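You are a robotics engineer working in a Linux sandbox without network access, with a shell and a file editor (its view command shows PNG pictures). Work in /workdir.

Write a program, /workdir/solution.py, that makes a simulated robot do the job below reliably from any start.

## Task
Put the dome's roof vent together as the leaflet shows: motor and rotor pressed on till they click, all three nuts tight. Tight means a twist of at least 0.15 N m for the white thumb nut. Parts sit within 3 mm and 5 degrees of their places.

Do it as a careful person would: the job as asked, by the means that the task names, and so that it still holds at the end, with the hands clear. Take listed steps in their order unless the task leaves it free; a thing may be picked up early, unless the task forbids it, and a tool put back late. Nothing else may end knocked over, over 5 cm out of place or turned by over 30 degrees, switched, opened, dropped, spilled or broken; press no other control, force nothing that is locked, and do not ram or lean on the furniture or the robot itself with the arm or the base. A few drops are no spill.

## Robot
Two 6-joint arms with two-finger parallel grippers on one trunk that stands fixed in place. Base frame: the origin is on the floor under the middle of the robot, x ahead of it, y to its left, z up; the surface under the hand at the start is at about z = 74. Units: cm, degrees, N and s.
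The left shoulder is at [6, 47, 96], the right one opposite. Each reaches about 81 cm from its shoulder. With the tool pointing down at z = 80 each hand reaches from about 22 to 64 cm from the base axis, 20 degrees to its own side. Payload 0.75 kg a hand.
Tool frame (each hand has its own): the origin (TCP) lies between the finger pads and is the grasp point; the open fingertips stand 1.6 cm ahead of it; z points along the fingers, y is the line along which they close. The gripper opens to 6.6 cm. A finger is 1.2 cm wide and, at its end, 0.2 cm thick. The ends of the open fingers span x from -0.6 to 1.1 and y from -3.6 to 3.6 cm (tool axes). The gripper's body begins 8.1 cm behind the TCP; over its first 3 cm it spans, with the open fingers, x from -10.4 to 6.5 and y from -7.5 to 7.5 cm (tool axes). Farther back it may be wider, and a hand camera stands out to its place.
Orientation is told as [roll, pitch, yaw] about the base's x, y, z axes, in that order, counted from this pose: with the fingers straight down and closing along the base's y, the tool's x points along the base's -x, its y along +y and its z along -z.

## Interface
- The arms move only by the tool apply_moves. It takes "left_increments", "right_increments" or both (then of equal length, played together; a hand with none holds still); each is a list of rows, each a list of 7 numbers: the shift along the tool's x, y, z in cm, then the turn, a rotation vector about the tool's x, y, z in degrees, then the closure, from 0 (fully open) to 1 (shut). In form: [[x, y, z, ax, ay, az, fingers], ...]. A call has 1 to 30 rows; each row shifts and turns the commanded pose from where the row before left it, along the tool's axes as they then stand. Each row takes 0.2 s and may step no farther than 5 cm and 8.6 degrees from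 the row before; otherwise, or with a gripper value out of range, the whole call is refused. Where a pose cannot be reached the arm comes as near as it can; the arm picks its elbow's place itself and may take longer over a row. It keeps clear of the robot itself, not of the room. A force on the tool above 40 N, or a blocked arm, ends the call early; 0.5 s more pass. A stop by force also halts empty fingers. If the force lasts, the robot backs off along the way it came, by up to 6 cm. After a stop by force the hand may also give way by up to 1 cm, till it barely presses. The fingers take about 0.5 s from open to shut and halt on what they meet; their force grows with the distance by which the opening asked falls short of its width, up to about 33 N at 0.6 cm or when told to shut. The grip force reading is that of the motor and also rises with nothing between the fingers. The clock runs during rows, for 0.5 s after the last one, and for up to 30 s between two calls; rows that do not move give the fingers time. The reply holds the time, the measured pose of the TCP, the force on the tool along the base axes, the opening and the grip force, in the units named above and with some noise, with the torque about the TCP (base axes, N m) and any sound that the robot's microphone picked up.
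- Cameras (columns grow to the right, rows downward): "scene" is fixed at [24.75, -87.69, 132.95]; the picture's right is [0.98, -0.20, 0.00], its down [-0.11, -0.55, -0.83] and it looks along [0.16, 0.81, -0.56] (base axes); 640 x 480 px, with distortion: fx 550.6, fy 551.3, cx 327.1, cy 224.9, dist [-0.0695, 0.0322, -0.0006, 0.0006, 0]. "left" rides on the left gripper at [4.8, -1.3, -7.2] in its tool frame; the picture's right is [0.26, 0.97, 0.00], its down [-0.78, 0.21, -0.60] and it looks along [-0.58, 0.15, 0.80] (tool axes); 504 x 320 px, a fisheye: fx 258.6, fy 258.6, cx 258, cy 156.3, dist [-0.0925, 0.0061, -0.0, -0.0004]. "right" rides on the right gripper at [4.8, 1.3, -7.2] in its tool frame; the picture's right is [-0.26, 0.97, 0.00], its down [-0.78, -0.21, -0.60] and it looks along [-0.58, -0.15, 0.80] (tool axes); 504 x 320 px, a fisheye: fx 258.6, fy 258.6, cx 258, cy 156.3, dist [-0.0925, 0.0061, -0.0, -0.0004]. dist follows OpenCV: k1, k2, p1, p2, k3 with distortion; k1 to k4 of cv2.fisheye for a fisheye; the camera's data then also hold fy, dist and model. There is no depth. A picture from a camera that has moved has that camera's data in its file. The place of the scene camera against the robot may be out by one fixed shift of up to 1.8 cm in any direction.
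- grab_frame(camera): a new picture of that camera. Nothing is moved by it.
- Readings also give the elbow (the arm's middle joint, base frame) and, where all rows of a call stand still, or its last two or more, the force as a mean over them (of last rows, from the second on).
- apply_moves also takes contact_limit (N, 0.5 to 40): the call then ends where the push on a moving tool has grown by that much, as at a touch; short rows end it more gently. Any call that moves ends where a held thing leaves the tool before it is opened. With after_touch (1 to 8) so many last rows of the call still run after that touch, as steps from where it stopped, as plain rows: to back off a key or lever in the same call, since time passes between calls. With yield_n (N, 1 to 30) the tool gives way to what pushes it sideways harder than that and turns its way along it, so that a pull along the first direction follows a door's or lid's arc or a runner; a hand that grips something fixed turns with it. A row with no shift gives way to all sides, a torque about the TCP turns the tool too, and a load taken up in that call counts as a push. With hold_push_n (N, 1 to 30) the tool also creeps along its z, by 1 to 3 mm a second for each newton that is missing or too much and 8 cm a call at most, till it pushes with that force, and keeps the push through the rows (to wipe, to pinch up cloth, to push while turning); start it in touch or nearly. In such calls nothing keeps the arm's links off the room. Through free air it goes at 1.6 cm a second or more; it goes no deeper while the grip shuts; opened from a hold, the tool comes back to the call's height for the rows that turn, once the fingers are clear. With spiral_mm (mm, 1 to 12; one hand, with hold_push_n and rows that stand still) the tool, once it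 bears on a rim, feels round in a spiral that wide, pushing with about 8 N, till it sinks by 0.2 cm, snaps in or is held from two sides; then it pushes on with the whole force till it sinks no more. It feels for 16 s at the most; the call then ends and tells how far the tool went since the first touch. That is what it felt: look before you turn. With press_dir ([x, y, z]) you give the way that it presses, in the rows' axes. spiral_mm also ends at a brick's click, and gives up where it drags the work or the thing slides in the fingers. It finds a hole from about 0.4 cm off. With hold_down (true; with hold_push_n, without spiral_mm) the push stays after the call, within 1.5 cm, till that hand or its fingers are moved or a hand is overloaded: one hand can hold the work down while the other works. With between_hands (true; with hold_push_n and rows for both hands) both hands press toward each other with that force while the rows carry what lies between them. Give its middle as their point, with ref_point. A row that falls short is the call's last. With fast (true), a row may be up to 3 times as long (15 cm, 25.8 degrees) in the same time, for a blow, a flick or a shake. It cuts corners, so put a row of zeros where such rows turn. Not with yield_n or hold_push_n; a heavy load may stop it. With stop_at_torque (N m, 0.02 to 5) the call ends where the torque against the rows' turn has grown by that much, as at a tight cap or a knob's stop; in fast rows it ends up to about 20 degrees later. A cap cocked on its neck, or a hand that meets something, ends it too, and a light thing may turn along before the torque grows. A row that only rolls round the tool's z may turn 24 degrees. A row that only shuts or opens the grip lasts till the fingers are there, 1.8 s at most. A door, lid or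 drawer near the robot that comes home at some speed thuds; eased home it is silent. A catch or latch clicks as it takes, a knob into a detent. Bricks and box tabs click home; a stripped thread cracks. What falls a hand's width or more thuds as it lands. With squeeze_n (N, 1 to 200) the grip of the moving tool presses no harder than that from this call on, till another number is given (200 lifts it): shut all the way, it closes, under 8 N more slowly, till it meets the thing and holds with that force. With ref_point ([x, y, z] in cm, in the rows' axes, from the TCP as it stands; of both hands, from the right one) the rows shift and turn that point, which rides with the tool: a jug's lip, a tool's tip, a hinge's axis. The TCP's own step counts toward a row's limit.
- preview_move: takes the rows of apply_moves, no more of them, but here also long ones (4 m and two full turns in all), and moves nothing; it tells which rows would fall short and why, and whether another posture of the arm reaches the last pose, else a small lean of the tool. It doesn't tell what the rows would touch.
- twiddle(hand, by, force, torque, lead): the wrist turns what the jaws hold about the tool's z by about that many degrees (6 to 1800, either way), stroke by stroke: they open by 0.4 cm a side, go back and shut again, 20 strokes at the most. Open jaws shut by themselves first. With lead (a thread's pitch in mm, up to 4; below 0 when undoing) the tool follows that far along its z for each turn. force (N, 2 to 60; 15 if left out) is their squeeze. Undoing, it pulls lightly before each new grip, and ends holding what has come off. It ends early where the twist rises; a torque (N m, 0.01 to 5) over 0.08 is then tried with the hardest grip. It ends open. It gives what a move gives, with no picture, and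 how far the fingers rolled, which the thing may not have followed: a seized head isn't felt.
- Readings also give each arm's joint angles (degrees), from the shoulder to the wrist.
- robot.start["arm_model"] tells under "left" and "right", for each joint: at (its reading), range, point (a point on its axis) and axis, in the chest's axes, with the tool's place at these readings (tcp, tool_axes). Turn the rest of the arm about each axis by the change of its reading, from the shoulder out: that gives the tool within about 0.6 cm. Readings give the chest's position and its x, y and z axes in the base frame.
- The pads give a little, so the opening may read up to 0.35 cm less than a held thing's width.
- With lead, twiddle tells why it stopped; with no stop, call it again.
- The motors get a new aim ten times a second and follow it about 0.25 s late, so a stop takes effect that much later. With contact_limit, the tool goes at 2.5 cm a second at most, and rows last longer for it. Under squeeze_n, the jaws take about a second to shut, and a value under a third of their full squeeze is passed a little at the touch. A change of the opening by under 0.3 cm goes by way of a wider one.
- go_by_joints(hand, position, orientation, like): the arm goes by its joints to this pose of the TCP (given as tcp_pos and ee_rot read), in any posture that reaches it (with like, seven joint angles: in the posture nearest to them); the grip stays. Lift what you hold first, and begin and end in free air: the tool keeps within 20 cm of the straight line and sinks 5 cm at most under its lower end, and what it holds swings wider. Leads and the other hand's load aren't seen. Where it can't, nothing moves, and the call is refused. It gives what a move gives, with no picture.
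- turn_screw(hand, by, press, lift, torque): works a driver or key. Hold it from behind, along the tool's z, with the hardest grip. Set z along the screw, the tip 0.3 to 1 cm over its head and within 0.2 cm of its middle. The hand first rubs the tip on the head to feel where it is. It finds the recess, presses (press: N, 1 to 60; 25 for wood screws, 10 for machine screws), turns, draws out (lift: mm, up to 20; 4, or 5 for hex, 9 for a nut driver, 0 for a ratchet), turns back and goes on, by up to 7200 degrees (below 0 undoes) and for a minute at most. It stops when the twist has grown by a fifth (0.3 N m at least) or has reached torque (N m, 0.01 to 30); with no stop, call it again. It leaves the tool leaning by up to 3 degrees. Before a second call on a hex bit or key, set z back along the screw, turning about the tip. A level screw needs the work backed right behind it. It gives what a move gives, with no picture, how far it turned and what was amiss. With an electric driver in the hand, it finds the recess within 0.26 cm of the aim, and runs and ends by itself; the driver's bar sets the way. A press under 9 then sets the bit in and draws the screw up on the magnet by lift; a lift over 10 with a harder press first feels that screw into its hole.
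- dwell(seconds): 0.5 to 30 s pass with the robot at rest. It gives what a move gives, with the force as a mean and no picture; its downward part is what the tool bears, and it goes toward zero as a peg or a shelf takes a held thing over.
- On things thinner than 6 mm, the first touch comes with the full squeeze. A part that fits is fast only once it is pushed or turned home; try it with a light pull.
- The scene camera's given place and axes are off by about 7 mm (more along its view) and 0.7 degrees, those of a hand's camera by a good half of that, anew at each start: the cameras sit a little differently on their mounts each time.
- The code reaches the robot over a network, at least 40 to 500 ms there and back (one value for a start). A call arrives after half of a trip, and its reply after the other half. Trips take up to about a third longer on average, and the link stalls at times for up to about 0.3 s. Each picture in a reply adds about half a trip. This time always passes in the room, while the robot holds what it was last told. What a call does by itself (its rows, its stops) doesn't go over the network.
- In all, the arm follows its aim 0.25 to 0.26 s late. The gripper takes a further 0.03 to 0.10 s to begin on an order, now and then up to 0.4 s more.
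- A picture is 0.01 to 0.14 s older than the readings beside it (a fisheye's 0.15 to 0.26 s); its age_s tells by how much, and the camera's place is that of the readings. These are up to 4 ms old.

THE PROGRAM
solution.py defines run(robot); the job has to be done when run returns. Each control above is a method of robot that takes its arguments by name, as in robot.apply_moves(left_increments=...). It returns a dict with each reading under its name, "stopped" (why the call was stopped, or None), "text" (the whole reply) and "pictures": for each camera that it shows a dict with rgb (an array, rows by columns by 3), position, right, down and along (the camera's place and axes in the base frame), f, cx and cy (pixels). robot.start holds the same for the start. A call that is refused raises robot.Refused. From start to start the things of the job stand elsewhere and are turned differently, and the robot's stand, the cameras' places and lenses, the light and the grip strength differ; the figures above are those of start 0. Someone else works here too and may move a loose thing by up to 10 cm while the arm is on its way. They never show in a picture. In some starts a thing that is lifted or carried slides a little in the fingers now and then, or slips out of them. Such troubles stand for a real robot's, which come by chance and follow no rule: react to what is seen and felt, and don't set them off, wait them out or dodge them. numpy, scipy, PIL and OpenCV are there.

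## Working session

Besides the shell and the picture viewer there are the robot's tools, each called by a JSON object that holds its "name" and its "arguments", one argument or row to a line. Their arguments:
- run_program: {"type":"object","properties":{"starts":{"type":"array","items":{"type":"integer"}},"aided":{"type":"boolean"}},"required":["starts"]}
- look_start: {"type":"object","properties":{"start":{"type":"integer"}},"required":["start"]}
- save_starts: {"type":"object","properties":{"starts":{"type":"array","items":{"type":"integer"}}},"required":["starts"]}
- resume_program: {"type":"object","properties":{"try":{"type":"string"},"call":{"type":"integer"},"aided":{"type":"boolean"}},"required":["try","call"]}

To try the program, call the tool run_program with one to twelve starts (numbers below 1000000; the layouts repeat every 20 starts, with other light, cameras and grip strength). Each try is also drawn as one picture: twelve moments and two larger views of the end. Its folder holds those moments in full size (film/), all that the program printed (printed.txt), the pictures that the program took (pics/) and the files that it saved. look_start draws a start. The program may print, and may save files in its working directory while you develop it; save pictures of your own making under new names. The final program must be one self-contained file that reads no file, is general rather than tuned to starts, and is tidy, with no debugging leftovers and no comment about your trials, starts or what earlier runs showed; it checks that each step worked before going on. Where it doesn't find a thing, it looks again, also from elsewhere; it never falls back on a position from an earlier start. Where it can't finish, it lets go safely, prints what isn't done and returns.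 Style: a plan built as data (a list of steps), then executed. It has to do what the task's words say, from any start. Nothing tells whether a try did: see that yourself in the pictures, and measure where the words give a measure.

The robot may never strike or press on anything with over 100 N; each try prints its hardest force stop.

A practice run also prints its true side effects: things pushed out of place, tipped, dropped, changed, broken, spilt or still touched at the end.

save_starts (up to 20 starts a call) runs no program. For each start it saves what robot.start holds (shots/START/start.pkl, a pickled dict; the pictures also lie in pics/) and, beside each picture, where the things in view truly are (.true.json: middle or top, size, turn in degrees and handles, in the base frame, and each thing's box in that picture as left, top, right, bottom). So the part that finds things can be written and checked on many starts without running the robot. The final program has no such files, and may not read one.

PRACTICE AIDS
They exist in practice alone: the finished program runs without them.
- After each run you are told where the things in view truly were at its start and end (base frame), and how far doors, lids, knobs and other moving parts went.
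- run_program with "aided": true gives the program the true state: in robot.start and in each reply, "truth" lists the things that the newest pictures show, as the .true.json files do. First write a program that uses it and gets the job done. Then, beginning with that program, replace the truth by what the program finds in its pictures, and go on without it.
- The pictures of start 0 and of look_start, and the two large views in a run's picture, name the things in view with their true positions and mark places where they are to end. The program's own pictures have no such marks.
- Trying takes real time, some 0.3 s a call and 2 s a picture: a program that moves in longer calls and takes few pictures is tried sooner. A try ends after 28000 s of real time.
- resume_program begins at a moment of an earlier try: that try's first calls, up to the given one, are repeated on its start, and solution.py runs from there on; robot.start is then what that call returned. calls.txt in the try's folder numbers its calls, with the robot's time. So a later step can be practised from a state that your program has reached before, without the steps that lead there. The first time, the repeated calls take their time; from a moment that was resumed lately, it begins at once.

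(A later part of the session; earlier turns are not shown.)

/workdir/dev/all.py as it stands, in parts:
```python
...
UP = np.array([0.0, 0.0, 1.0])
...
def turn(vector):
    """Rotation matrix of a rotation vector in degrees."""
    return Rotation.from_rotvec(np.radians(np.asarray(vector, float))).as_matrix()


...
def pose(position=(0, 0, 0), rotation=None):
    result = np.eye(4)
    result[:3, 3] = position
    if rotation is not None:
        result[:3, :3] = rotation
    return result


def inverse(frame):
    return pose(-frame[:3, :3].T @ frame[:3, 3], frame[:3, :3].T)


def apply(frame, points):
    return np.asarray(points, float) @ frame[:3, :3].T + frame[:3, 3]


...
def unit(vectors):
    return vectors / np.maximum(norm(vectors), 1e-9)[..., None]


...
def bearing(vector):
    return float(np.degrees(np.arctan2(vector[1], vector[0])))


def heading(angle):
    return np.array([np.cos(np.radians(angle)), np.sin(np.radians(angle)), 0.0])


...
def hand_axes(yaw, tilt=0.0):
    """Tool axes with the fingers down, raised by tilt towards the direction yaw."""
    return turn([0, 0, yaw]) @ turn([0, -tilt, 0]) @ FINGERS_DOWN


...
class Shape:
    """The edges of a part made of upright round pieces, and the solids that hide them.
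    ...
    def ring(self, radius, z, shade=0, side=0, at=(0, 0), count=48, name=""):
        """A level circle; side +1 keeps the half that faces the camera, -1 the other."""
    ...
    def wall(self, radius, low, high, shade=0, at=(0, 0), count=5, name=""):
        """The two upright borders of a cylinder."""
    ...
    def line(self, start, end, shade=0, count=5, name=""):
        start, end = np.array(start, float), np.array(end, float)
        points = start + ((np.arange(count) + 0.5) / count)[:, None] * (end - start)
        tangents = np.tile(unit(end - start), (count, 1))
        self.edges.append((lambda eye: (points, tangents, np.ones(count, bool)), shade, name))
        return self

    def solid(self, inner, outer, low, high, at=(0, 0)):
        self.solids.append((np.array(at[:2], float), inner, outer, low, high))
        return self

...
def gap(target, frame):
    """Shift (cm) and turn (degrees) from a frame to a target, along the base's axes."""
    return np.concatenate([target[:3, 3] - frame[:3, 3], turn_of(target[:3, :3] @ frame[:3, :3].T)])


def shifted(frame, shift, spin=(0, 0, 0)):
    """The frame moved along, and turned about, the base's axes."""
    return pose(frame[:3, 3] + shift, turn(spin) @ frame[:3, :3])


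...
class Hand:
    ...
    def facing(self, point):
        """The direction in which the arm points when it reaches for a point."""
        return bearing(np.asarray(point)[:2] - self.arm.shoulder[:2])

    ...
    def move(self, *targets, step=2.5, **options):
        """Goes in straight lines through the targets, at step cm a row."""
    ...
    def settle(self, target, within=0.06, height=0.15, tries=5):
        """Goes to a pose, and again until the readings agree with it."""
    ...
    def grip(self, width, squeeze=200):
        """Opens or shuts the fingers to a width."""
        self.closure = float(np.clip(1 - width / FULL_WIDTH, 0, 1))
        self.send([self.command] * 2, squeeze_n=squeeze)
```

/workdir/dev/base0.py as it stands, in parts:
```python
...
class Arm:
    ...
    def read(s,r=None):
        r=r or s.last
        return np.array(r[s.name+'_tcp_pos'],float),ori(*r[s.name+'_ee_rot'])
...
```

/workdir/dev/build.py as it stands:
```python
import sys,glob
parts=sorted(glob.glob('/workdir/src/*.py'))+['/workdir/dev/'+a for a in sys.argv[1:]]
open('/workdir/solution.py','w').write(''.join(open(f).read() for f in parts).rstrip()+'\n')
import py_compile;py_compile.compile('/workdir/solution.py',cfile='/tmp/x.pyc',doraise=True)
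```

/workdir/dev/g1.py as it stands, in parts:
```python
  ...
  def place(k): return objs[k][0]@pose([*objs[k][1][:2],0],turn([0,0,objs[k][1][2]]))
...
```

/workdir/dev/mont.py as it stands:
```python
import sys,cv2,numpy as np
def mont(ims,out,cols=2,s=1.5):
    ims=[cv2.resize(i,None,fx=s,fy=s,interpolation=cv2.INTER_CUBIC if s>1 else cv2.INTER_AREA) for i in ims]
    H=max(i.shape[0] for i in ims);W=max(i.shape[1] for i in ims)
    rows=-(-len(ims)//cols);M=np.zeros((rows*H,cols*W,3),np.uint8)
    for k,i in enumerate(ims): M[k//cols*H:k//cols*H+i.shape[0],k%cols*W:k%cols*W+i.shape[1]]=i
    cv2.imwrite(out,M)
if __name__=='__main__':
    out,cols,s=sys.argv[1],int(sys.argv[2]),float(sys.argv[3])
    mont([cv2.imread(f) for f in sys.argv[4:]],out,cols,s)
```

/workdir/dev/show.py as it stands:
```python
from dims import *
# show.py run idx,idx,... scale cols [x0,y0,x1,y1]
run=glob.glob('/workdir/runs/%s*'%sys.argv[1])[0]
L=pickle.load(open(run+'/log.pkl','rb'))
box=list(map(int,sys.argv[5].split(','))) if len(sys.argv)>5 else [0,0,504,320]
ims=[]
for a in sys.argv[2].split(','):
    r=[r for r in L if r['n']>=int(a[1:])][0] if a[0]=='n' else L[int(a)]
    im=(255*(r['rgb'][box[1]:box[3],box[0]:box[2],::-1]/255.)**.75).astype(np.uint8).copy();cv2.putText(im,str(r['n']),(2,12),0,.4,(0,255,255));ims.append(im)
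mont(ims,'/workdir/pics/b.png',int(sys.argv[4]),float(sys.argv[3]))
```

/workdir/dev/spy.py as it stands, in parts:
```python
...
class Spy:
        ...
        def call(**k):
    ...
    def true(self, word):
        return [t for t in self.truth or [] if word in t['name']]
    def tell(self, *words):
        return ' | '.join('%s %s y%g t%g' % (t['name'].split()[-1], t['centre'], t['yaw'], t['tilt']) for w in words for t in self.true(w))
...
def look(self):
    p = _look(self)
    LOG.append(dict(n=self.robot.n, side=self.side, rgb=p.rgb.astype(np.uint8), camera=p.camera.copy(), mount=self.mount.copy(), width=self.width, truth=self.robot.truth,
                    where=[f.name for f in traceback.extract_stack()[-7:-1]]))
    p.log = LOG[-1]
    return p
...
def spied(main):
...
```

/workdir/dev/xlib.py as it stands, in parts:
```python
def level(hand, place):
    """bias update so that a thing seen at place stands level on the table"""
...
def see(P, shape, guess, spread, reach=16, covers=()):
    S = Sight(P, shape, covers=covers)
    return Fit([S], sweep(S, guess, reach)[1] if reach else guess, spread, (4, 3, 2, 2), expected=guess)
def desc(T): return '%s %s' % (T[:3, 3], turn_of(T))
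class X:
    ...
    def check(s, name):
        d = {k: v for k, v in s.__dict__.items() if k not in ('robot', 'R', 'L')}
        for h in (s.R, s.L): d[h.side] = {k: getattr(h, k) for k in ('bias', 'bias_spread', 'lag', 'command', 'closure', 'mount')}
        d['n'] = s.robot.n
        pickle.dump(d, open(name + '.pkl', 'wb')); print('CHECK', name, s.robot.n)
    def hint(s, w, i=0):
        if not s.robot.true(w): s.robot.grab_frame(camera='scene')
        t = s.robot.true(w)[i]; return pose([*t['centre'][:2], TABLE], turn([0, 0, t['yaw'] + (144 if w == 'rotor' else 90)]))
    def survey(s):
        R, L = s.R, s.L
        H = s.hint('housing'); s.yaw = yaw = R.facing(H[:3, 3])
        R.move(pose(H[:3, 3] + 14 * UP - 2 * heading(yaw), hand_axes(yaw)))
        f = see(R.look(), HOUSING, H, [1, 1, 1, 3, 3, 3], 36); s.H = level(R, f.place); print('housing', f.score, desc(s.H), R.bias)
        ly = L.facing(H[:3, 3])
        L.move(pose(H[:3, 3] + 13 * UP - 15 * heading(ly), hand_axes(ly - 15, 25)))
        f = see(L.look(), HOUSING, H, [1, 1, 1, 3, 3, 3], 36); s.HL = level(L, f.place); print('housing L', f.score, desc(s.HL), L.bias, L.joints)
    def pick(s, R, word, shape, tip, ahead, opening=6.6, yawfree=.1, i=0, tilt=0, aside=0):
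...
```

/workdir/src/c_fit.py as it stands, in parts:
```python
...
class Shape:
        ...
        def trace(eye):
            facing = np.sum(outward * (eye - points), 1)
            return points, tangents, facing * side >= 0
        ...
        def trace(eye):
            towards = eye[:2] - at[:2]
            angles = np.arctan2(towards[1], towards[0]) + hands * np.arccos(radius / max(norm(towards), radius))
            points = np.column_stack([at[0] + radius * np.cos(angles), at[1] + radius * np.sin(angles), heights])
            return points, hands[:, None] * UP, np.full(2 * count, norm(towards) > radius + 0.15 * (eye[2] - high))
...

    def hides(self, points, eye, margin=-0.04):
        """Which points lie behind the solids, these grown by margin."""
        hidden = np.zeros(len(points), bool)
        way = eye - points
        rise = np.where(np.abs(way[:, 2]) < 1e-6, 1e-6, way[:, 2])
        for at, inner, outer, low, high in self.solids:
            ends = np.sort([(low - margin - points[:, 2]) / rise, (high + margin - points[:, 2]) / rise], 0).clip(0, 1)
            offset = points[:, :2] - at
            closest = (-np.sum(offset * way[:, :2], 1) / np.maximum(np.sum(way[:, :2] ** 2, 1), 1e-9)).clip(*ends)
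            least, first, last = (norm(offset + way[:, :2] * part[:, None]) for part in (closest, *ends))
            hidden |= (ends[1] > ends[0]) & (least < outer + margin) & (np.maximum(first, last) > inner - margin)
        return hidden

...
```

View /workdir/pics/b.png

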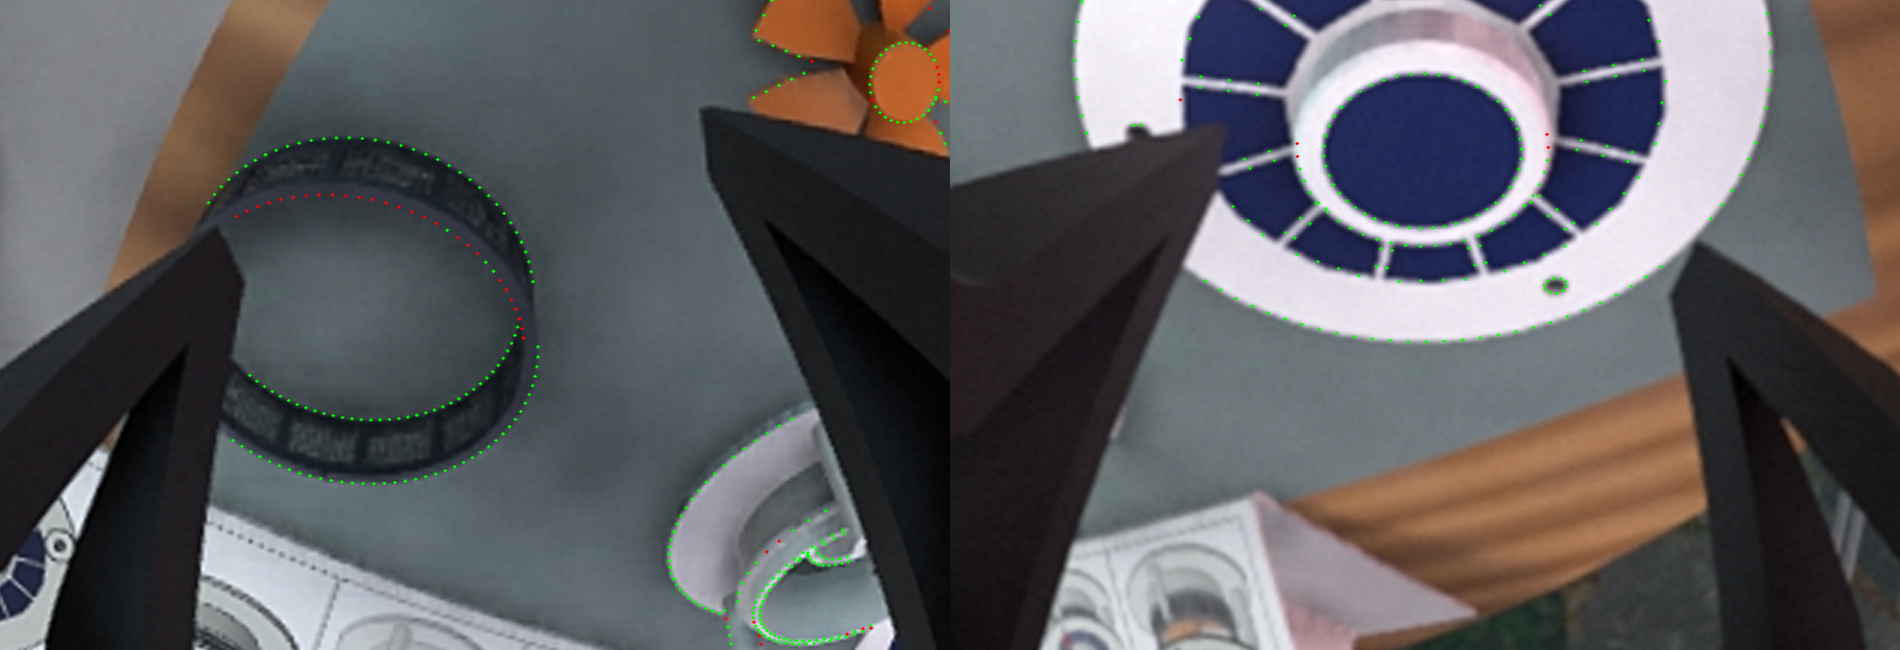

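```bash
cd /workdir && cat > src/d_parts.py <<'EOF'
# ---------------------------------------------------------------- the parts (cm, origin under the middle)

FLANGE_TOP, CUP_FLOOR, CUP_TOP, LEDGE, RIM_TOP, POST_TOP, STUD_TOP = 0.7, 0.8, 1.7, 3.4, 4.2, 6.24, 7.5
MOTOR_TOP, SHAFT_TOP, HUB_TOP, SCREEN_TOP, PLATE_TOP, KNOB_TOP, NUT_TOP = 2.43, 3.5, 1.93, 2.73, 0.38, 2.02, 1.65
STUDS = [6.8 * heading(angle) for angle in (0, 120, 240)]


def housing_shape():
    shape = Shape().ring(8.21, FLANGE_TOP, 1, count=96, name="flange").ring(5.61, LEDGE, 1, side=1)
    shape.ring(4.757, RIM_TOP, -1, count=72).ring(5.057, RIM_TOP, 1, count=72)
    shape.ring(2.018, CUP_TOP, 1, count=36, name="cup").ring(1.56, CUP_TOP, -1, side=-1, count=24)
    shape.solid(4.79, 5.03, 0, RIM_TOP).solid(4.8, 5.6, LEDGE - 0.3, LEDGE).solid(1.68, 1.95, 0, CUP_TOP)
    for stud in STUDS:
        shape.wall(0.703, 1.2, POST_TOP - 0.5, at=stud, count=10, name="post")
        shape.ring(0.66, POST_TOP, 1, at=stud, count=14, name="post")
        shape.solid(0, 0.68, 0, POST_TOP, stud).solid(0, 0.25, 0, STUD_TOP, stud)
        for side in (1, -1):
            offset = 0.31 * side * np.cross(UP, unit(stud)) + 0.67 * UP
            shape.line(2.3 * unit(stud) + offset, 4.4 * unit(stud) + offset, -side, name="spoke")
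    return shape


def motor_shape():
    shape = Shape().ring(1.49, MOTOR_TOP, name="top").ring(1.535, 0, side=1, count=24)
    shape.ring(1.6, 2.02, side=1, name="band").ring(1.6, 1.235, side=1, name="band")
    return shape.wall(1.6, 0.4, 2.0).solid(0, 1.45, 0, MOTOR_TOP).solid(0, 0.17, 0, SHAFT_TOP)


def rotor_shape():
    shape = Shape().ring(1.187, HUB_TOP, count=32, name="hub").solid(0, 1.15, 0, HUB_TOP)
    for angle in range(0, 360, 72):
        root_low, tip_low, tip_high, root_high = np.array(
            [[2, -1.19, 0.19], [4.067, -1.666, 0.18], [4.067, 1.666, 0.87], [2, 1.19, 0.84]]) @ turn([0, 0, angle]).T
        shape.line(root_low, tip_low).line(tip_low, tip_high, count=7).line(tip_high, root_high)
    return shape


def screen_shape():
    inner, outer, foot = 5.18, 5.557, 0.06
    shape = Shape().ring(outer, SCREEN_TOP, -1, side=-1, count=96).ring(inner, SCREEN_TOP, 1, side=1, count=96)
    shape.ring(outer, foot, -1, side=1, count=96).ring(inner, foot, 1, side=-1, count=96)
    return shape.solid(inner, outer, foot, SCREEN_TOP)


def hood_shape():
    shape = Shape().ring(8.215, PLATE_TOP, 1, count=96, name="plate").ring(2.053, KNOB_TOP, -1, name="cell")
    shape.ring(2.615, KNOB_TOP, 1, side=-1).solid(0, 2.62, 0, KNOB_TOP).solid(0, 8.2, 0, PLATE_TOP)
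    for angle in range(0, 360, 30):
        middle, across = 5.477 * heading(angle) + 0.44 * UP, 1.1 * heading(angle + 90)
        shape.line(middle - across, middle + across, -1, count=4, name="cell")
        for side in (1, -1):
            along, offset = heading(angle + 15), 0.147 * side * heading(angle + 105) + 0.44 * UP
            shape.line(3.4 * along + offset, 5.4 * along + offset, -side, count=3, name="gap")
    for stud in STUDS:
        shape.ring(0.315, PLATE_TOP, -1, at=stud, count=10, name="hole")
    return shape


def nut_shape():
    shape = Shape().ring(1.258, NUT_TOP, 1, name="top").ring(0.319, NUT_TOP, -1, count=16, name="hole")
    return shape.ring(1.258, 0.7, side=1, count=32).solid(0, 1.25, 0.7, NUT_TOP).solid(0, 0.7, 0, 0.7)


HOUSING, MOTOR, ROTOR = housing_shape(), motor_shape(), rotor_shape()
SCREEN, HOOD, NUT = screen_shape(), hood_shape(), nut_shape()


EOF
cat > dev/x7.py <<'EOF'
def main(robot):
    s = X(robot, '010_start1/screen'); R, L = s.R, s.L
    for h in (R, L): h.bias_spread += np.eye(6) * .3
    s.survey()
    s.pick(R, 'hood', HOOD, 0.85, .55, tilt=34, yawfree=5)
    H = s.H
    def over(z): return s.H @ pose(z * UP) @ inverse(s.G)
    R.move(shifted(over(10), 12 * heading(100)), over(10))
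    def watch(tag):
        P = R.look(); f = see(P, HOOD, R.tool @ s.G, [.3, .3, .3, 3, 3, 2], 4); s.G = G = inverse(R.tool) @ f.place
        rel = inverse(s.H) @ f.place
        Q = L.look(); a = see(Q, HOOD, s.HL @ rel, [.5, .5, .5, 2, 2, 2], 14)
        b = see(Q, HOUSING, s.HL, [.1, .1, .02, .1, .1, .5], 0, [(HOOD, a.place), (SCREEN, s.HL @ pose(LEDGE * UP))]); rel2 = inverse(b.place) @ a.place
        print(tag, robot.n, 'R', round(f.score, 2), desc(G), desc(rel), 'L', round(a.score, 2), round(b.score, 2), desc(rel2), desc(inverse(s.HL) @ b.place), robot.tell('hood', 'housing'))
        s.HL = b.place
        Hn = f.place @ inverse(rel2); p = f.place[:3, 3] - turn([0, 0, bearing(Hn[:3, 0])]) @ rel2[:3, 3]; s.H = pose(p, turn([0, 0, bearing(Hn[:3, 0])]))
    for z in (8.7, 8.1, 8.0):
        watch(z); print(R.settle(over(z)), gap(over(z), R.tool))
    watch('over')
    s.check('hood_over')
    for z in (7.4, 7.0, 6.6, 6.2):
        R.move(over(z), step=.3); watch(z)
    R.grip(6.6); R.move(shifted(R.tool, 3 * UP)); R.look(); L.look(); print(robot.tell('hood', 'housing'))
    R.move(pose(s.H[:3, 3] + 16 * UP - 4 * heading(s.yaw), hand_axes(s.yaw))); R.look()
    s.check('hood')
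run = spied(main)
EOF
python3 dev/build.py spy.py xlib.py x7.py
```

```text
(no output)
```

{"name": "resume_program", "arguments": {
  "try": "runs/010_start1",
  "call": 170,
  "aided": true
}}

```text
start 1: the program ran to its end; ended at 285 s after 75 calls; force stops 0; side effects: none; picture: runs/012_start1/film.png
truly, at the start (base frame, cm): vent housing middle [48.2, -14.2, 77.8], turned -90.0 degrees; insect screen middle [49.8, -37.2, 75.4], turned -58.0 degrees; solar hood middle [50.7, 5.8, 75.0], turned -90.0 degrees; fan motor middle [30.2, -18.9, 75.7], turned -105.0 degrees; fan rotor middle [34.1, -29.2, 75.0], turned -83.0 degrees; white thumb nut middle [27.8, -2.6, 74.8], turned -61.0 degrees; white thumb nut middle [28.6, -9.8, 74.8], turned -63.0 degrees; white thumb nut middle [36.7, -2.0, 74.8], turned -111.0 degrees; brass post middle [35.7, -59.2, 79.8], turned -90.0 degrees; brass post middle [40.7, -59.2, 79.8], turned -90.0 degrees; green mosaic pane middle [54.7, -52.9, 79.4], turned 0.0 degrees; yellow mosaic pane middle [54.7, -56.5, 79.4], turned 0.0 degrees; brass post middle [35.7, -64.2, 79.8], turned -90.0 degrees; brass post middle [40.7, -64.2, 79.8], turned -90.0 degrees; purple mosaic pane middle [54.7, -60.1, 79.4], turned 0.0 degrees; post holder middle [38.2, -64.2, 74.9], turned -90.0 degrees
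truly, at the end (base frame, cm): vent housing middle [48.5, -13.3, 77.8], turned -88.0 degrees; insect screen middle [48.5, -13.2, 78.8], turned -31.0 degrees; solar hood middle [50.7, 5.8, 75.0], turned -90.0 degrees; fan motor middle [48.5, -13.3, 76.5], turned -121.0 degrees; fan rotor middle [48.4, -13.2, 78.3], turned -78.0 degrees; white thumb nut middle [27.8, -2.6, 74.8], turned -61.0 degrees; white thumb nut middle [28.6, -9.8, 74.8], turned -63.0 degrees; white thumb nut middle [36.7, -2.0, 74.8], turned -111.0 degrees; vent leaflet middle [72.0, -31.2, 87.3], turned -90.0 degrees; green mosaic pane middle [54.7, -52.9, 79.4], turned 0.0 degrees; yellow mosaic pane middle [54.7, -56.5, 79.4], turned 0.0 degrees
hood [50.7, 5.8, 75.0] y-90 t0 | housing [48.5, -13.3, 77.8] y-88 t0
CHECK hood 245
```

```bash
cd /workdir && cat runs/012_start1/out.txt | cut -c1-330
```

```text
housing 0.5143128200449757 [ 48.72 -13.83  73.99] [ 0.02 -0.13  2.75] [ 0.   -0.07 -0.04 -1.05 -0.05 -0.01]
housing L 0.347453868205583 [ 49.9  -12.59  74.01] [ 0.15 -0.02  4.39] [ 0.    0.07 -0.07 -3.23  0.24  0.07] [ 52.17  36.25  74.1   14.41  44.24 -23.58]
   ! 179 191.3 apply_moves {'right hand out of reach, approached as far as the arm can': 'row 5 (row 5: the arm would meet the other arm; short by 0.9 cm and 1.0 degrees)'}
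   ! 181 193.8 apply_moves {'right hand out of reach, approached as far as the arm can': 'row 7 (row 7: the arm would meet the other arm; short by 1.3 cm and 2.0 degrees)'}
hood 0.9323513050010745 [51.48  5.49 74.09] [ 0.71  0.88 -4.74] hood [50.7, 5.8, 75.0] y-90 t0
   ! 186 205.8 apply_moves {'right hand out of reach, approached as far as the arm can': 'row 11 (row 11: the arm would meet the other arm; short by 0.9 cm and 1.0 degrees)'}
   ! 187 208.7 apply_moves {'right hand out of reach, approached as far as the arm can': 'row 11 (row 11: the arm would meet the other arm; short by 1.2 cm and 1.0 degrees)'}
False [  2.46  10.54  -8.6   11.19 -10.97   4.58]
hood 0.9383653400030406 [51.6   5.36 74.04] [ 0.67  0.88 -4.78] hood [50.7, 5.8, 75.0] y-90 t0
   ! 191 218.2 apply_moves {'the right wrist leant on something, up to 7 N': ''}
   ! 192 220.9 apply_moves {'right hand out of reach, approached as far as the arm can': 'row 10 (row 10: the arm would meet the other arm; short by 0.9 cm and 1.0 degrees)', 'the right wrist leant on something, up to 8 N': ''}
   ! 193 224.2 apply_moves {'right hand out of reach, approached as far as the arm can': 'row 13 (row 13: the arm would meet the other arm; short by 0.5 cm and 1.0 degrees)'}
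False [  5.02  11.62 -10.29  15.8  -15.84   4.1 ]
hood 0.9593505059188913 [51.77  5.13 73.98] [ 0.38  0.5  -4.8 ] hood [50.7, 5.8, 75.0] y-90 t0
   ! 196 231.6 apply_moves {'right hand out of reach, approached as far as the arm can': 'row 14 (row 14: the arm would meet the other arm; short by 1.2 cm and 2.0 degrees)'}
   ! 197 233.1 apply_moves {'right hand out of reach, approached as far as the arm can': 'row 3 (row 3: the arm is stretched; short by 0.4 cm and 1.0 degrees)'}
   ! 198 233.9 apply_moves {'right hand out of reach, approached as far as the arm can': 'row 1 (row 1: the arm is stretched; short by 3.8 cm and 6.0 degrees)'}
   ! 199 235.2 apply_moves {'right hand out of reach, approached as far as the arm can': 'row 1 (row 1: the arm is stretched; short by 3.9 cm and 6.0 degrees)'}
False [  7.32  15.1  -21.32  32.21 -30.94   6.58]
before 0.9596856078544916 [-20.15   5.48  20.39] [-67.77 155.99  -5.76]
held 0.9714450347221268 [-20.23   5.54  20.51] [ 0.19  0.   -0.98] 0.0 hood [50.7, 5.8, 75.0] y-90 t0
   ! 203 238.1 apply_moves {'right hand out of reach, approached as far as the arm can': 'row 1 (row 1: the arm is stretched; short by 4.1 cm and 6.0 degrees)'}
8.7 206 R 0.26 [-20.33   5.51  20.45] [-68.22 156.38  -6.25] [6.6  1.06 4.91] [ 1.63 -2.79 -1.06] L 0.23 0.14 [5.88 0.39 5.29] [ 1.01 -3.33 -2.38] [-0.05 -0.04 -0.  ] [-0.   -0.    0.36] hood [50.7, 5.8, 75.0] y-90 t0 | housing [48.5, -13.3, 77.8] y-88 t0
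False [-2.52 -2.18  3.48 -2.29  1.91 -1.14]
8.1 213 R 0.21 [-19.95   5.55  20.64] [-67.53 154.7   -6.97] [2.88 2.75 5.96] [ 3.36 -3.48  1.13] L 0.23 0.15 [4.03 2.9  7.11] [ 2.62 -3.13 -1.1 ] [-0.01 -0.01  0.  ] [0.   0.   0.05] hood [50.7, 5.8, 75.0] y-90 t0 | housing [48.5, -13.3, 77.8] y-88 t0
False [-2.07  0.01  2.41 -0.43  1.59  1.01]
8.0 220 R 0.09 [-19.63   5.84  20.77] [-67.66 153.66  -6.86] [ 2.57 -0.3   5.88] [ 0.54 -2.51 -1.33] L 0.19 0.18 [ 2.06 -0.98  6.26] [-0.69 -2.93 -3.24] [ 0.    0.01 -0.  ] [-0.   -0.    0.01] hood [50.7, 5.8, 75.0] y-90 t0 | housing [48.5, -13.3, 77.8] y-88 t0
False [-0.76 -0.91  1.19 -1.19  1.59 -0.59]
over 227 R 0.37 [-19.62   6.07  20.72] [-68.71 153.67  -6.58] [1.3  1.41 7.29] [ 0.55 -1.49 -0.05] L 0.22 0.19 [2.41 1.15 8.2 ] [-0.26 -0.34  0.91] [-0.   -0.01  0.  ] [ 0.   -0.    0.02] hood [50.7, 5.8, 75.0] y-90 t0 | housing [48.5, -13.3, 77.8] y-88 t0
CHECK hood_over 227
7.4 230 R 0.2 [-19.7    6.01  20.69] [-68.8  153.96  -6.78] [5.69 1.9  7.42] [ 2.83 -6.24  0.43] L 0.21 0.18 [5.13 2.17 6.26] [ 4.21 -7.95 -0.38] [ 0.01 -0.    0.  ] [ 0.    0.   -0.03] hood [50.7, 5.8, 75.0] y-90 t0 | housing [48.5, -13.3, 77.8] y-88 t0
7.0 233 R 0.28 [-19.75   5.98  20.66] [-68.71 154.2   -6.74] [1.52 0.52 6.61] [ 0.35 -1.67  0.65] L 0.21 0.18 [ 0.53 -0.12  7.54] [-0.53 -1.92  0.47] [-0.01  0.01 -0.  ] [-0.   -0.   -0.05] hood [50.7, 5.8, 75.0] y-90 t0 | housing [48.5, -13.3, 77.8] y-88 t0
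6.6 236 R 0.09 [-19.84   5.95  20.61] [-68.89 154.64  -6.66] [-0.72  0.53  0.27] [-1.89  5.11  0.85] L 0.33 0.21 [-0.55  0.68 -1.55] [0.58 1.97 2.89] [-0.07  0.07 -0.01] [-0.   0.  -0.1] hood [50.7, 5.8, 75.0] y-90 t0 | housing [48.5, -13.3, 77.8] y-88 t0
6.2 239 R 0.21 [-19.56   5.88  20.78] [-67.95 153.6   -7.56] [ 0.27 -0.33  5.42] [ 1.65 -1.01  0.06] L 0.23 0.15 [0.4  0.6  4.13] [ 3.59 -0.66 -0.62] [-0.01  0.    0.  ] [0.   0.   0.04] hood [50.7, 5.8, 75.0] y-90 t0 | housing [48.5, -13.3, 77.8] y-88 t0
hood [50.7, 5.8, 75.0] y-90 t0 | housing [48.5, -13.3, 77.8] y-88 t0
CHECK hood 245
```

```bash
cd /workdir && ls runs/012_start1/film runs/011_start2/film; python3 - <<'EOF'
import cv2,glob,sys,numpy as np
sys.path.insert(0,'dev')
from mont import mont
fs=sorted(glob.glob('runs/012_start1/film/*'))[8:12]+[sorted(glob.glob('runs/011_start2/film/*'))[i] for i in (3,9)]
mont([(255*(cv2.imread(f)/255.)**.55).astype(np.uint8) for f in fs],'pics/b.png',3,1)
EOF
```

```text
runs/011_start2/film:
00_0s.png
01_5s.png
02_17s.png
03_22s.png
04_28s.png
05_35s.png
06_47s.png
07_54s.png
08_60s.png
09_65s.png
10_76s.png
11_76s.png

runs/012_start1/film:
00_80s.png
01_91s.png
02_109s.png
03_125s.png
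04_139s.png
05_155s.png
06_179s.png
07_197s.png
08_221s.png
09_245s.png
10_259s.png
11_285s.png
```

View /workdir/pics/b.png

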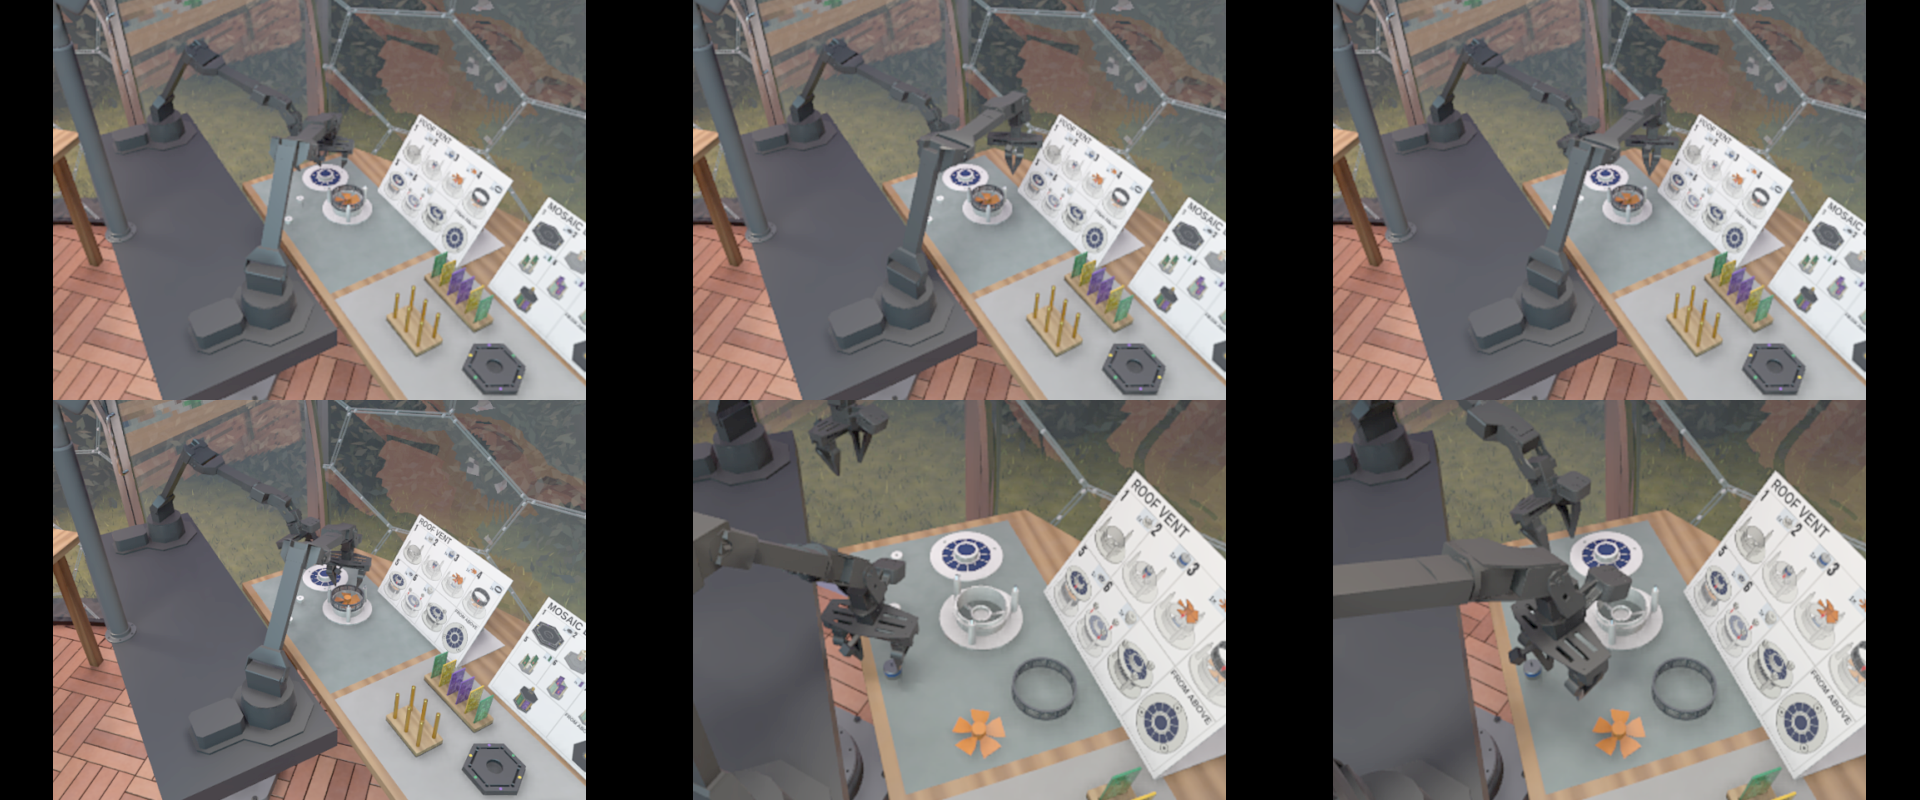

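```bash
cd /workdir && python3 - <<'EOF'
s=open('src/c_fit.py').read()
s=s.replace('''    def hides(self''','''    def carrying(self, other, z):
        """A new shape: this one with another standing at height z on its axis."""
        def raised(trace):
            def moved(eye):
                points, tangents, shown = trace(eye - z * UP)
                return points + z * UP, tangents, shown
            return moved
        both = Shape()
        both.edges = self.edges + [(raised(trace), shade, name) for trace, shade, name in other.edges]
        both.solids = self.solids + [(*solid[:3], solid[3] + z, solid[4] + z) for solid in other.solids]
        return both

    def hides(self''')
open('src/c_fit.py','w').write(s)
s=open('src/d_parts.py').read().rstrip()
s+='''
ROTOR_SEAT = 3.3
WITH_MOTOR = HOUSING.carrying(MOTOR, CUP_FLOOR)
WITH_ROTOR = HOUSING.carrying(Shape().solid(0, 4.3, 0.2, 0.8).solid(0, 1.2, 0, HUB_TOP), ROTOR_SEAT)
WITH_SCREEN = WITH_ROTOR.carrying(SCREEN, LEDGE)
WITH_HOOD = WITH_SCREEN.carrying(HOOD, POST_TOP)


'''
open('src/d_parts.py','w').write(s)
s=open('dev/xlib.py').read()
s=s.replace('''    def survey(s):
        R, L = s.R, s.L
''','''    def park(s): s.L.move(pose([33, 25, 90], hand_axes(-45)))
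    def survey(s, HOUSING=HOUSING):
        R, L = s.R, s.L
''').replace('''        ly = L.facing(H[:3, 3])
        L.move(pose(H[:3, 3] + 13 * UP - 15 * heading(ly), hand_axes(ly - 15, 25)))
''','''    def observe(s, HOUSING):
        R, L, H = s.R, s.L, s.hint('housing')
        ly = L.facing(H[:3, 3])
        L.move(pose(H[:3, 3] + 10 * UP - 15 * heading(ly - 10), hand_axes(ly - 15, 25)))
''')
open('dev/xlib.py','w').write(s)
s=open('dev/x7.py').read()
s=s.replace("s.survey()","s.park(); s.survey(WITH_SCREEN)").replace("    def watch(tag)","    s.observe(WITH_HOOD if 0 else WITH_SCREEN.carrying(HOOD, 10))\n    def watch(tag)")
s=s.replace("see(Q, HOUSING, s.HL, [.1, .1, .02, .1, .1, .5], 0, [(HOOD, a.place), (SCREEN, s.HL @ pose(LEDGE * UP))])","see(Q, WITH_SCREEN, s.HL, [.3, .3, .3, 1, 1, 1], 0, [(HOOD, a.place)])")
open('dev/x7.py','w').write(s)
EOF
python3 dev/build.py spy.py xlib.py x7.py
```

```text
(no output)
```

{"name": "resume_program", "arguments": {
  "try": "runs/010_start1",
  "call": 170,
  "aided": true
}}

```text
start 1: the program ran to its end; ended at 235 s after 62 calls; force stops 0; side effects: none; picture: runs/013_start1/film.png
truly, at the start (base frame, cm): vent housing middle [48.2, -14.2, 77.8], turned -90.0 degrees; insect screen middle [49.8, -37.2, 75.4], turned -58.0 degrees; solar hood middle [50.7, 5.8, 75.0], turned -90.0 degrees; fan motor middle [30.2, -18.9, 75.7], turned -105.0 degrees; fan rotor middle [34.1, -29.2, 75.0], turned -83.0 degrees; white thumb nut middle [27.8, -2.6, 74.8], turned -61.0 degrees; white thumb nut middle [28.6, -9.8, 74.8], turned -63.0 degrees; white thumb nut middle [36.7, -2.0, 74.8], turned -111.0 degrees; brass post middle [35.7, -59.2, 79.8], turned -90.0 degrees; brass post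 middle [40.7, -59.2, 79.8], turned -90.0 degrees; green mosaic pane middle [54.7, -52.9, 79.4], turned 0.0 degrees; yellow mosaic pane middle [54.7, -56.5, 79.4], turned 0.0 degrees; brass post middle [35.7, -64.2, 79.8], turned -90.0 degrees; brass post middle [40.7, -64.2, 79.8], turned -90.0 degrees; purple mosaic pane middle [54.7, -60.1, 79.4], turned 0.0 degrees; post holder middle [38.2, -64.2, 74.9], turned -90.0 degrees
truly, at the end (base frame, cm): vent housing middle [48.5, -13.2, 77.8], turned -88.0 degrees; insect screen middle [48.5, -13.1, 78.8], turned -31.0 degrees; solar hood middle [48.5, -13.2, 81.2], turned -88.0 degrees; white thumb nut middle [27.8, -2.6, 74.8], turned -61.0 degrees; white thumb nut middle [28.6, -9.8, 74.8], turned -63.0 degrees; white thumb nut middle [36.7, -2.0, 74.8], turned -111.0 degrees; vent leaflet middle [72.0, -31.2, 87.3], turned -90.0 degrees; green mosaic pane middle [54.7, -52.9, 79.4], turned 0.0 degrees; yellow mosaic pane middle [54.7, -56.5, 79.4], turned 0.0 degrees; brass post middle [40.7, -59.2, 79.8], turned -90.0 degrees
hood [48.5, -13.2, 81.2] y-88 t0 | housing [48.5, -13.2, 77.8] y-88 t0
CHECK hood 232
```

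```bash
cd /workdir && cat runs/013_start1/out.txt | cut -c1-330; cd dev; python3 show.py 013_start1 0,2,6,7,11,16,-3,-2,-1 1.2 3
```

```text
housing 0.6875368403708503 [ 48.88 -13.5   74.  ] [-0.08 -0.08  0.62] [ 0.    0.03 -0.12 -0.77 -0.57 -0.01]
hood 0.6722807184385544 [50.91  5.71 73.93] [1.76 1.31 0.67] hood [50.7, 5.8, 75.0] y-90 t0
True [ 0.04 -0.04  0.02 -0.36 -0.03 -0.07]
hood 0.6452606418459873 [51.01  5.58 73.96] [1.84 1.41 1.01] hood [50.7, 5.8, 75.0] y-90 t0
True [ 0.04 -0.03  0.14 -0.08 -0.17 -0.03]
hood 0.6124823939269647 [51.1   5.5  73.98] [1.93 1.4  0.57] hood [50.7, 5.8, 75.0] y-90 t0
True [ 0.01 -0.03 -0.05 -0.05  0.02 -0.03]
before 0.5715864314367032 [ 1.   -0.07  2.27] [  61.73 -134.33  -15.59]
held 0.6250088336120899 [1.02 0.07 2.25] [-0.55 -0.04 -0.83] 5.25 hood [50.7, 5.9, 75.0] y-91 t0
housing L 0.3198327280763865 [ 50.09 -12.37  74.01] [-0.02  0.19  3.42] [ 0.    0.14  0.03 -4.85  0.18 -0.52] [ 49.66  39.51  74.66  16.69  40.73 -28.19]
8.7 196 R 0.23 [1.07 0.25 2.36] [  60.15 -134.03  -15.1 ] [-0.22  0.21  9.94] [-0.19  0.95  1.57] L 0.29 0.55 [ 0.19 -0.25  9.65] [-1.44 -0.5   2.26] [-0.09  0.35 -0.02] [ 0.07 -0.04  0.21] hood [48.4, -13.1, 84.5] y-92 t4 | housing [48.5, -13.3, 77.8] y-88 t0
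False [ 0.06 -0.06  0.23  0.38 -0.82 -0.59]
8.1 203 R 0.3 [1.19 0.18 2.54] [  63.22 -133.06  -17.67] [-0.05 -0.01  8.26] [-1.27 -0.02 -2.26] L 0.66 0.68 [-0.31  0.33  8.32] [-3.03 -3.01 -4.77] [-0.01  0.26  0.04] [-0.29 -1.09  0.15] hood [48.1, -12.8, 83.3] y-93 t4 | housing [48.5, -13.3, 77.8] y-88 t0
True [ 0.02  0.   -0.04 -0.06 -0.13 -0.06]
8.0 207 R 0.58 [1.31 0.03 2.7 ] [  63.45 -134.13  -18.38] [ 0.08 -0.1   7.93] [ 0.14 -1.1  -0.01] L 0.69 0.7 [-0.03  0.09  8.1 ] [-1.4  -2.69 -0.14] [0.01 0.07 0.04] [-0.07 -0.15  0.17] hood [48.4, -13.1, 83.1] y-88 t3 | housing [48.5, -13.3, 77.8] y-88 t0
False [ 0.   -0.11 -0.03  0.03 -0.31 -0.36]
over 214 R 0.59 [1.3  0.04 2.71] [  63.28 -134.18  -18.3 ] [-0.01  0.11  8.02] [-0.01  0.34  0.5 ] L 0.65 0.69 [-0.12  0.13  8.01] [-1.41 -1.08  0.45] [-0.01  0.06 -0.  ] [-0.01  0.04 -0.04] hood [48.3, -13.1, 83.0] y-88 t2 | housing [48.5, -13.3, 77.8] y-88 t0
CHECK hood_over 214
7.4 217 R 0.59 [1.3  0.03 2.71] [  63.23 -134.23  -18.29] [-0.1  -0.03  7.24] [-0.13  0.32  0.24] L 0.66 0.7 [-0.02 -0.03  7.23] [-1.54 -1.18  0.35] [-0.01  0.03  0.02] [ 0.02 -0.08 -0.05] hood [48.4, -13.2, 82.2] y-88 t2 | housing [48.5, -13.3, 77.8] y-88 t0
7.0 220 R 0.59 [1.31 0.03 2.7 ] [  63.29 -134.2   -18.3 ] [-0.02 -0.04  6.99] [-0.15  0.13 -0.12] L 0.65 0.71 [-0.06  0.02  7.  ] [-1.36 -1.22 -0.05] [0.01 0.   0.  ] [0.01 0.07 0.04] hood [48.4, -13.2, 82.0] y-88 t2 | housing [48.5, -13.3, 77.8] y-88 t0
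6.6 223 R 0.6 [1.3  0.03 2.7 ] [  63.43 -134.14  -18.41] [0.   0.06 6.57] [ 0.11 -0.14 -0.08] L 0.63 0.71 [-0.01  0.04  6.55] [-1.14 -1.65 -0.45] [0.01 0.02 0.01] [-0.    0.07  0.27] hood [48.4, -13.1, 81.5] y-88 t2 | housing [48.5, -13.3, 77.8] y-88 t0
6.2 226 R 0.6 [1.3  0.03 2.7 ] [  63.47 -134.15  -18.41] [0.06 0.04 6.49] [ 0.22 -0.03 -0.39] L 0.64 0.71 [0.02 0.06 6.53] [-1.03 -1.52 -0.29] [0.01 0.05 0.03] [ 0.12 -0.    0.1 ] hood [48.5, -13.1, 81.5] y-88 t2 | housing [48.5, -13.2, 77.8] y-88 t0
hood [48.5, -13.2, 81.2] y-88 t0 | housing [48.5, -13.2, 77.8] y-88 t0
CHECK hood 232
```

View /workdir/pics/b.png

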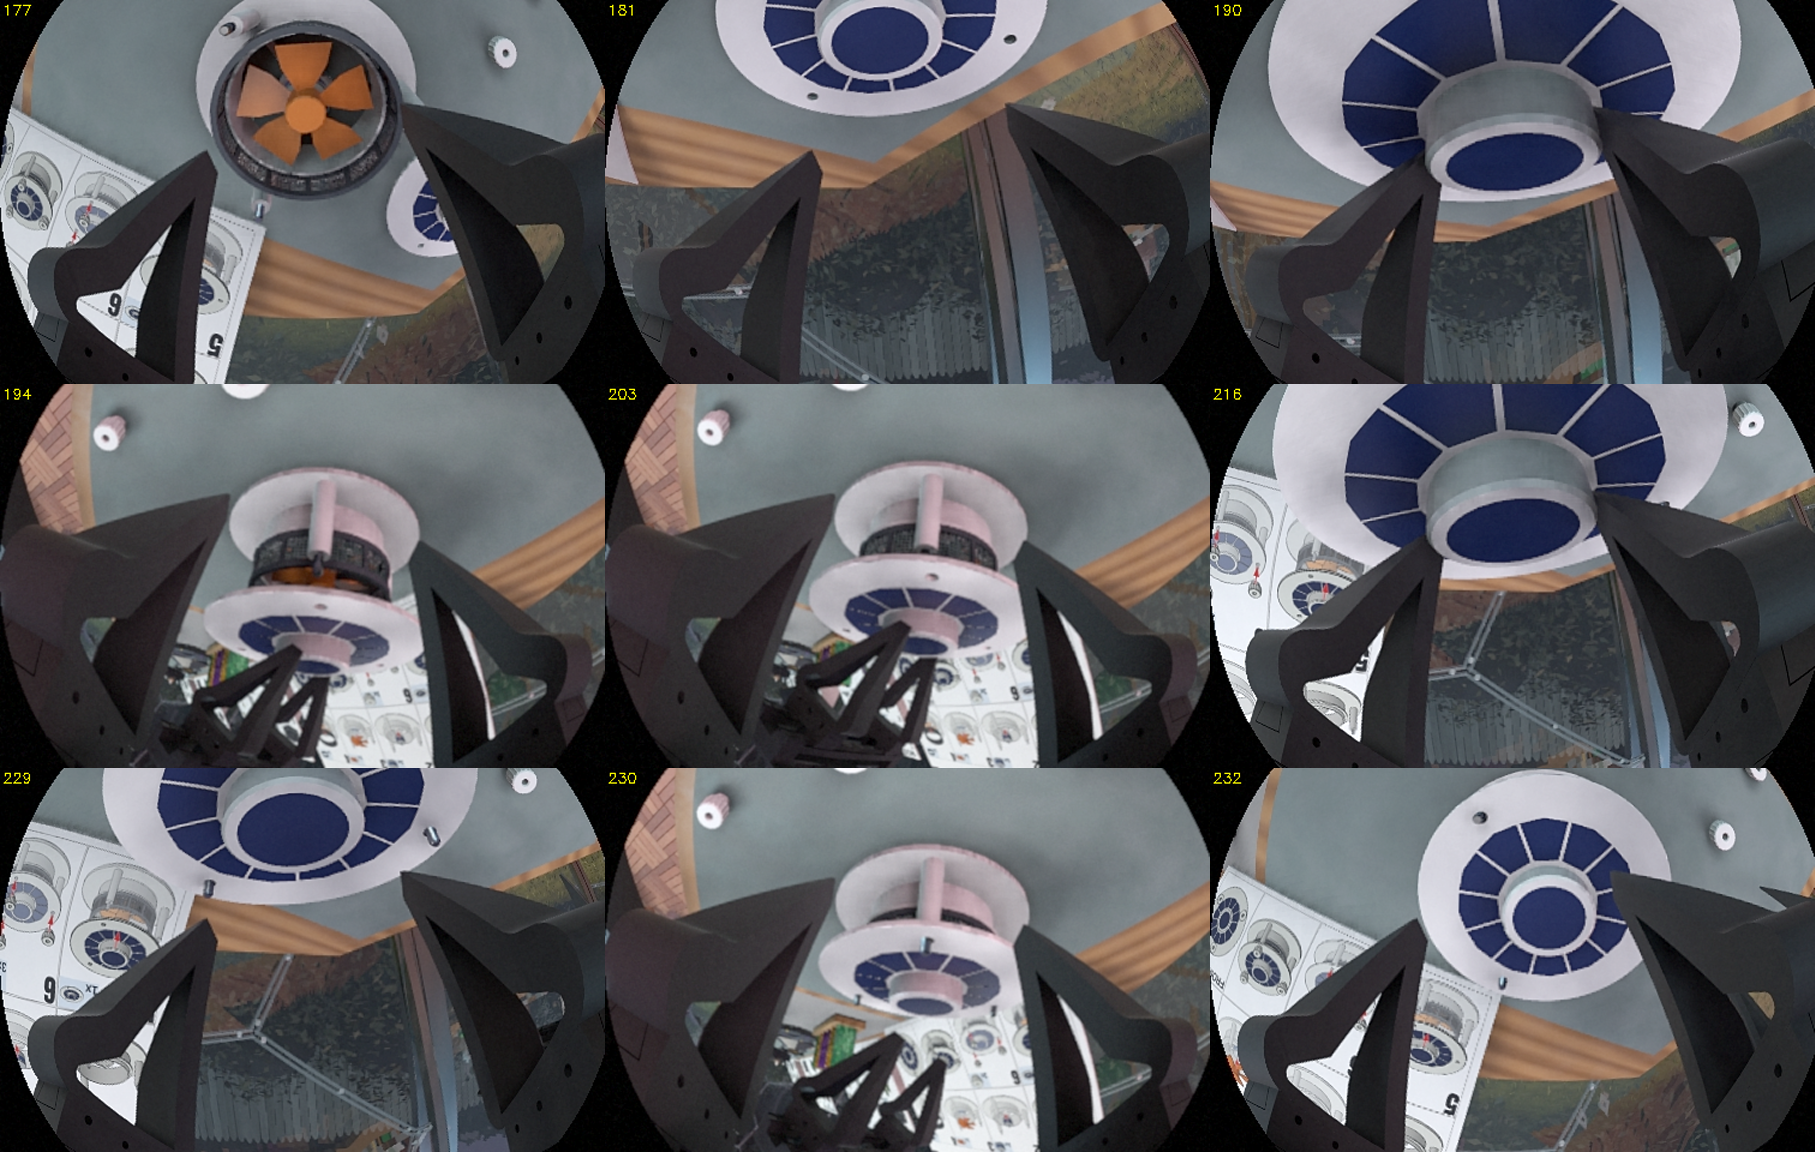

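```bash
cd /workdir && cat > dev/x8.py <<'EOF'
def main(robot):
    s = X(robot, '013_start1/hood'); R, L = s.R, s.L
    robot.grab_frame(camera='scene')
    i = int(np.argmin([t['centre'][1] for t in robot.true('nut')]))
    s.survey(WITH_HOOD); robot.grab_frame(camera='scene')
    s.pick(R, 'nut', NUT, 0.35, 0, 4.5, i=i)
    k = 2
    def over(z):
        p = apply(s.H, STUDS[k] + z * UP); T = pose(p, hand_axes(R.facing(p))); return shifted(T, -T[:3, :3] @ s.G[:3, 3])
    R.move(over(11), over(9))
    def watch(tag):
        P = R.look(); f = see(P, NUT, R.tool @ s.G, [.3, .3, .3, 2, 2, .1], 6); s.G = G = inverse(R.tool) @ f.place
        g = see(P, WITH_HOOD, s.H, [1, 1, 1, 2, 2, 3], 16, [(NUT, f.place)]); rel = inverse(g.place @ pose(STUDS[k])) @ f.place
        print(tag, robot.n, round(f.score, 2), G[:3, 3], G[:3, 2], round(g.score, 2), desc(rel), robot.tell('nut', 'housing')); s.H = level(R, g.place)
    for z in (8.3, 7.9, 7.8):
        watch(z); print(R.settle(over(z)), gap(over(z), R.tool))
    watch('over'); L.look()
    s.check('nut_over')
    for z in (7.5, 7.3, 7.1, 6.9, 6.7):
        R.move(over(z), step=.3); watch(z); print(R.force)
    L.look()
    s.check('nut_on')
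    for i in range(4):
        r = R.call('twiddle', hand='right', by=360, force=15, torque=.25, lead=1); print(r['text'][-500:]); watch('tw'); L.look()
run = spied(main)
EOF
python3 dev/build.py spy.py xlib.py x8.py
```

```text
(no output)
```

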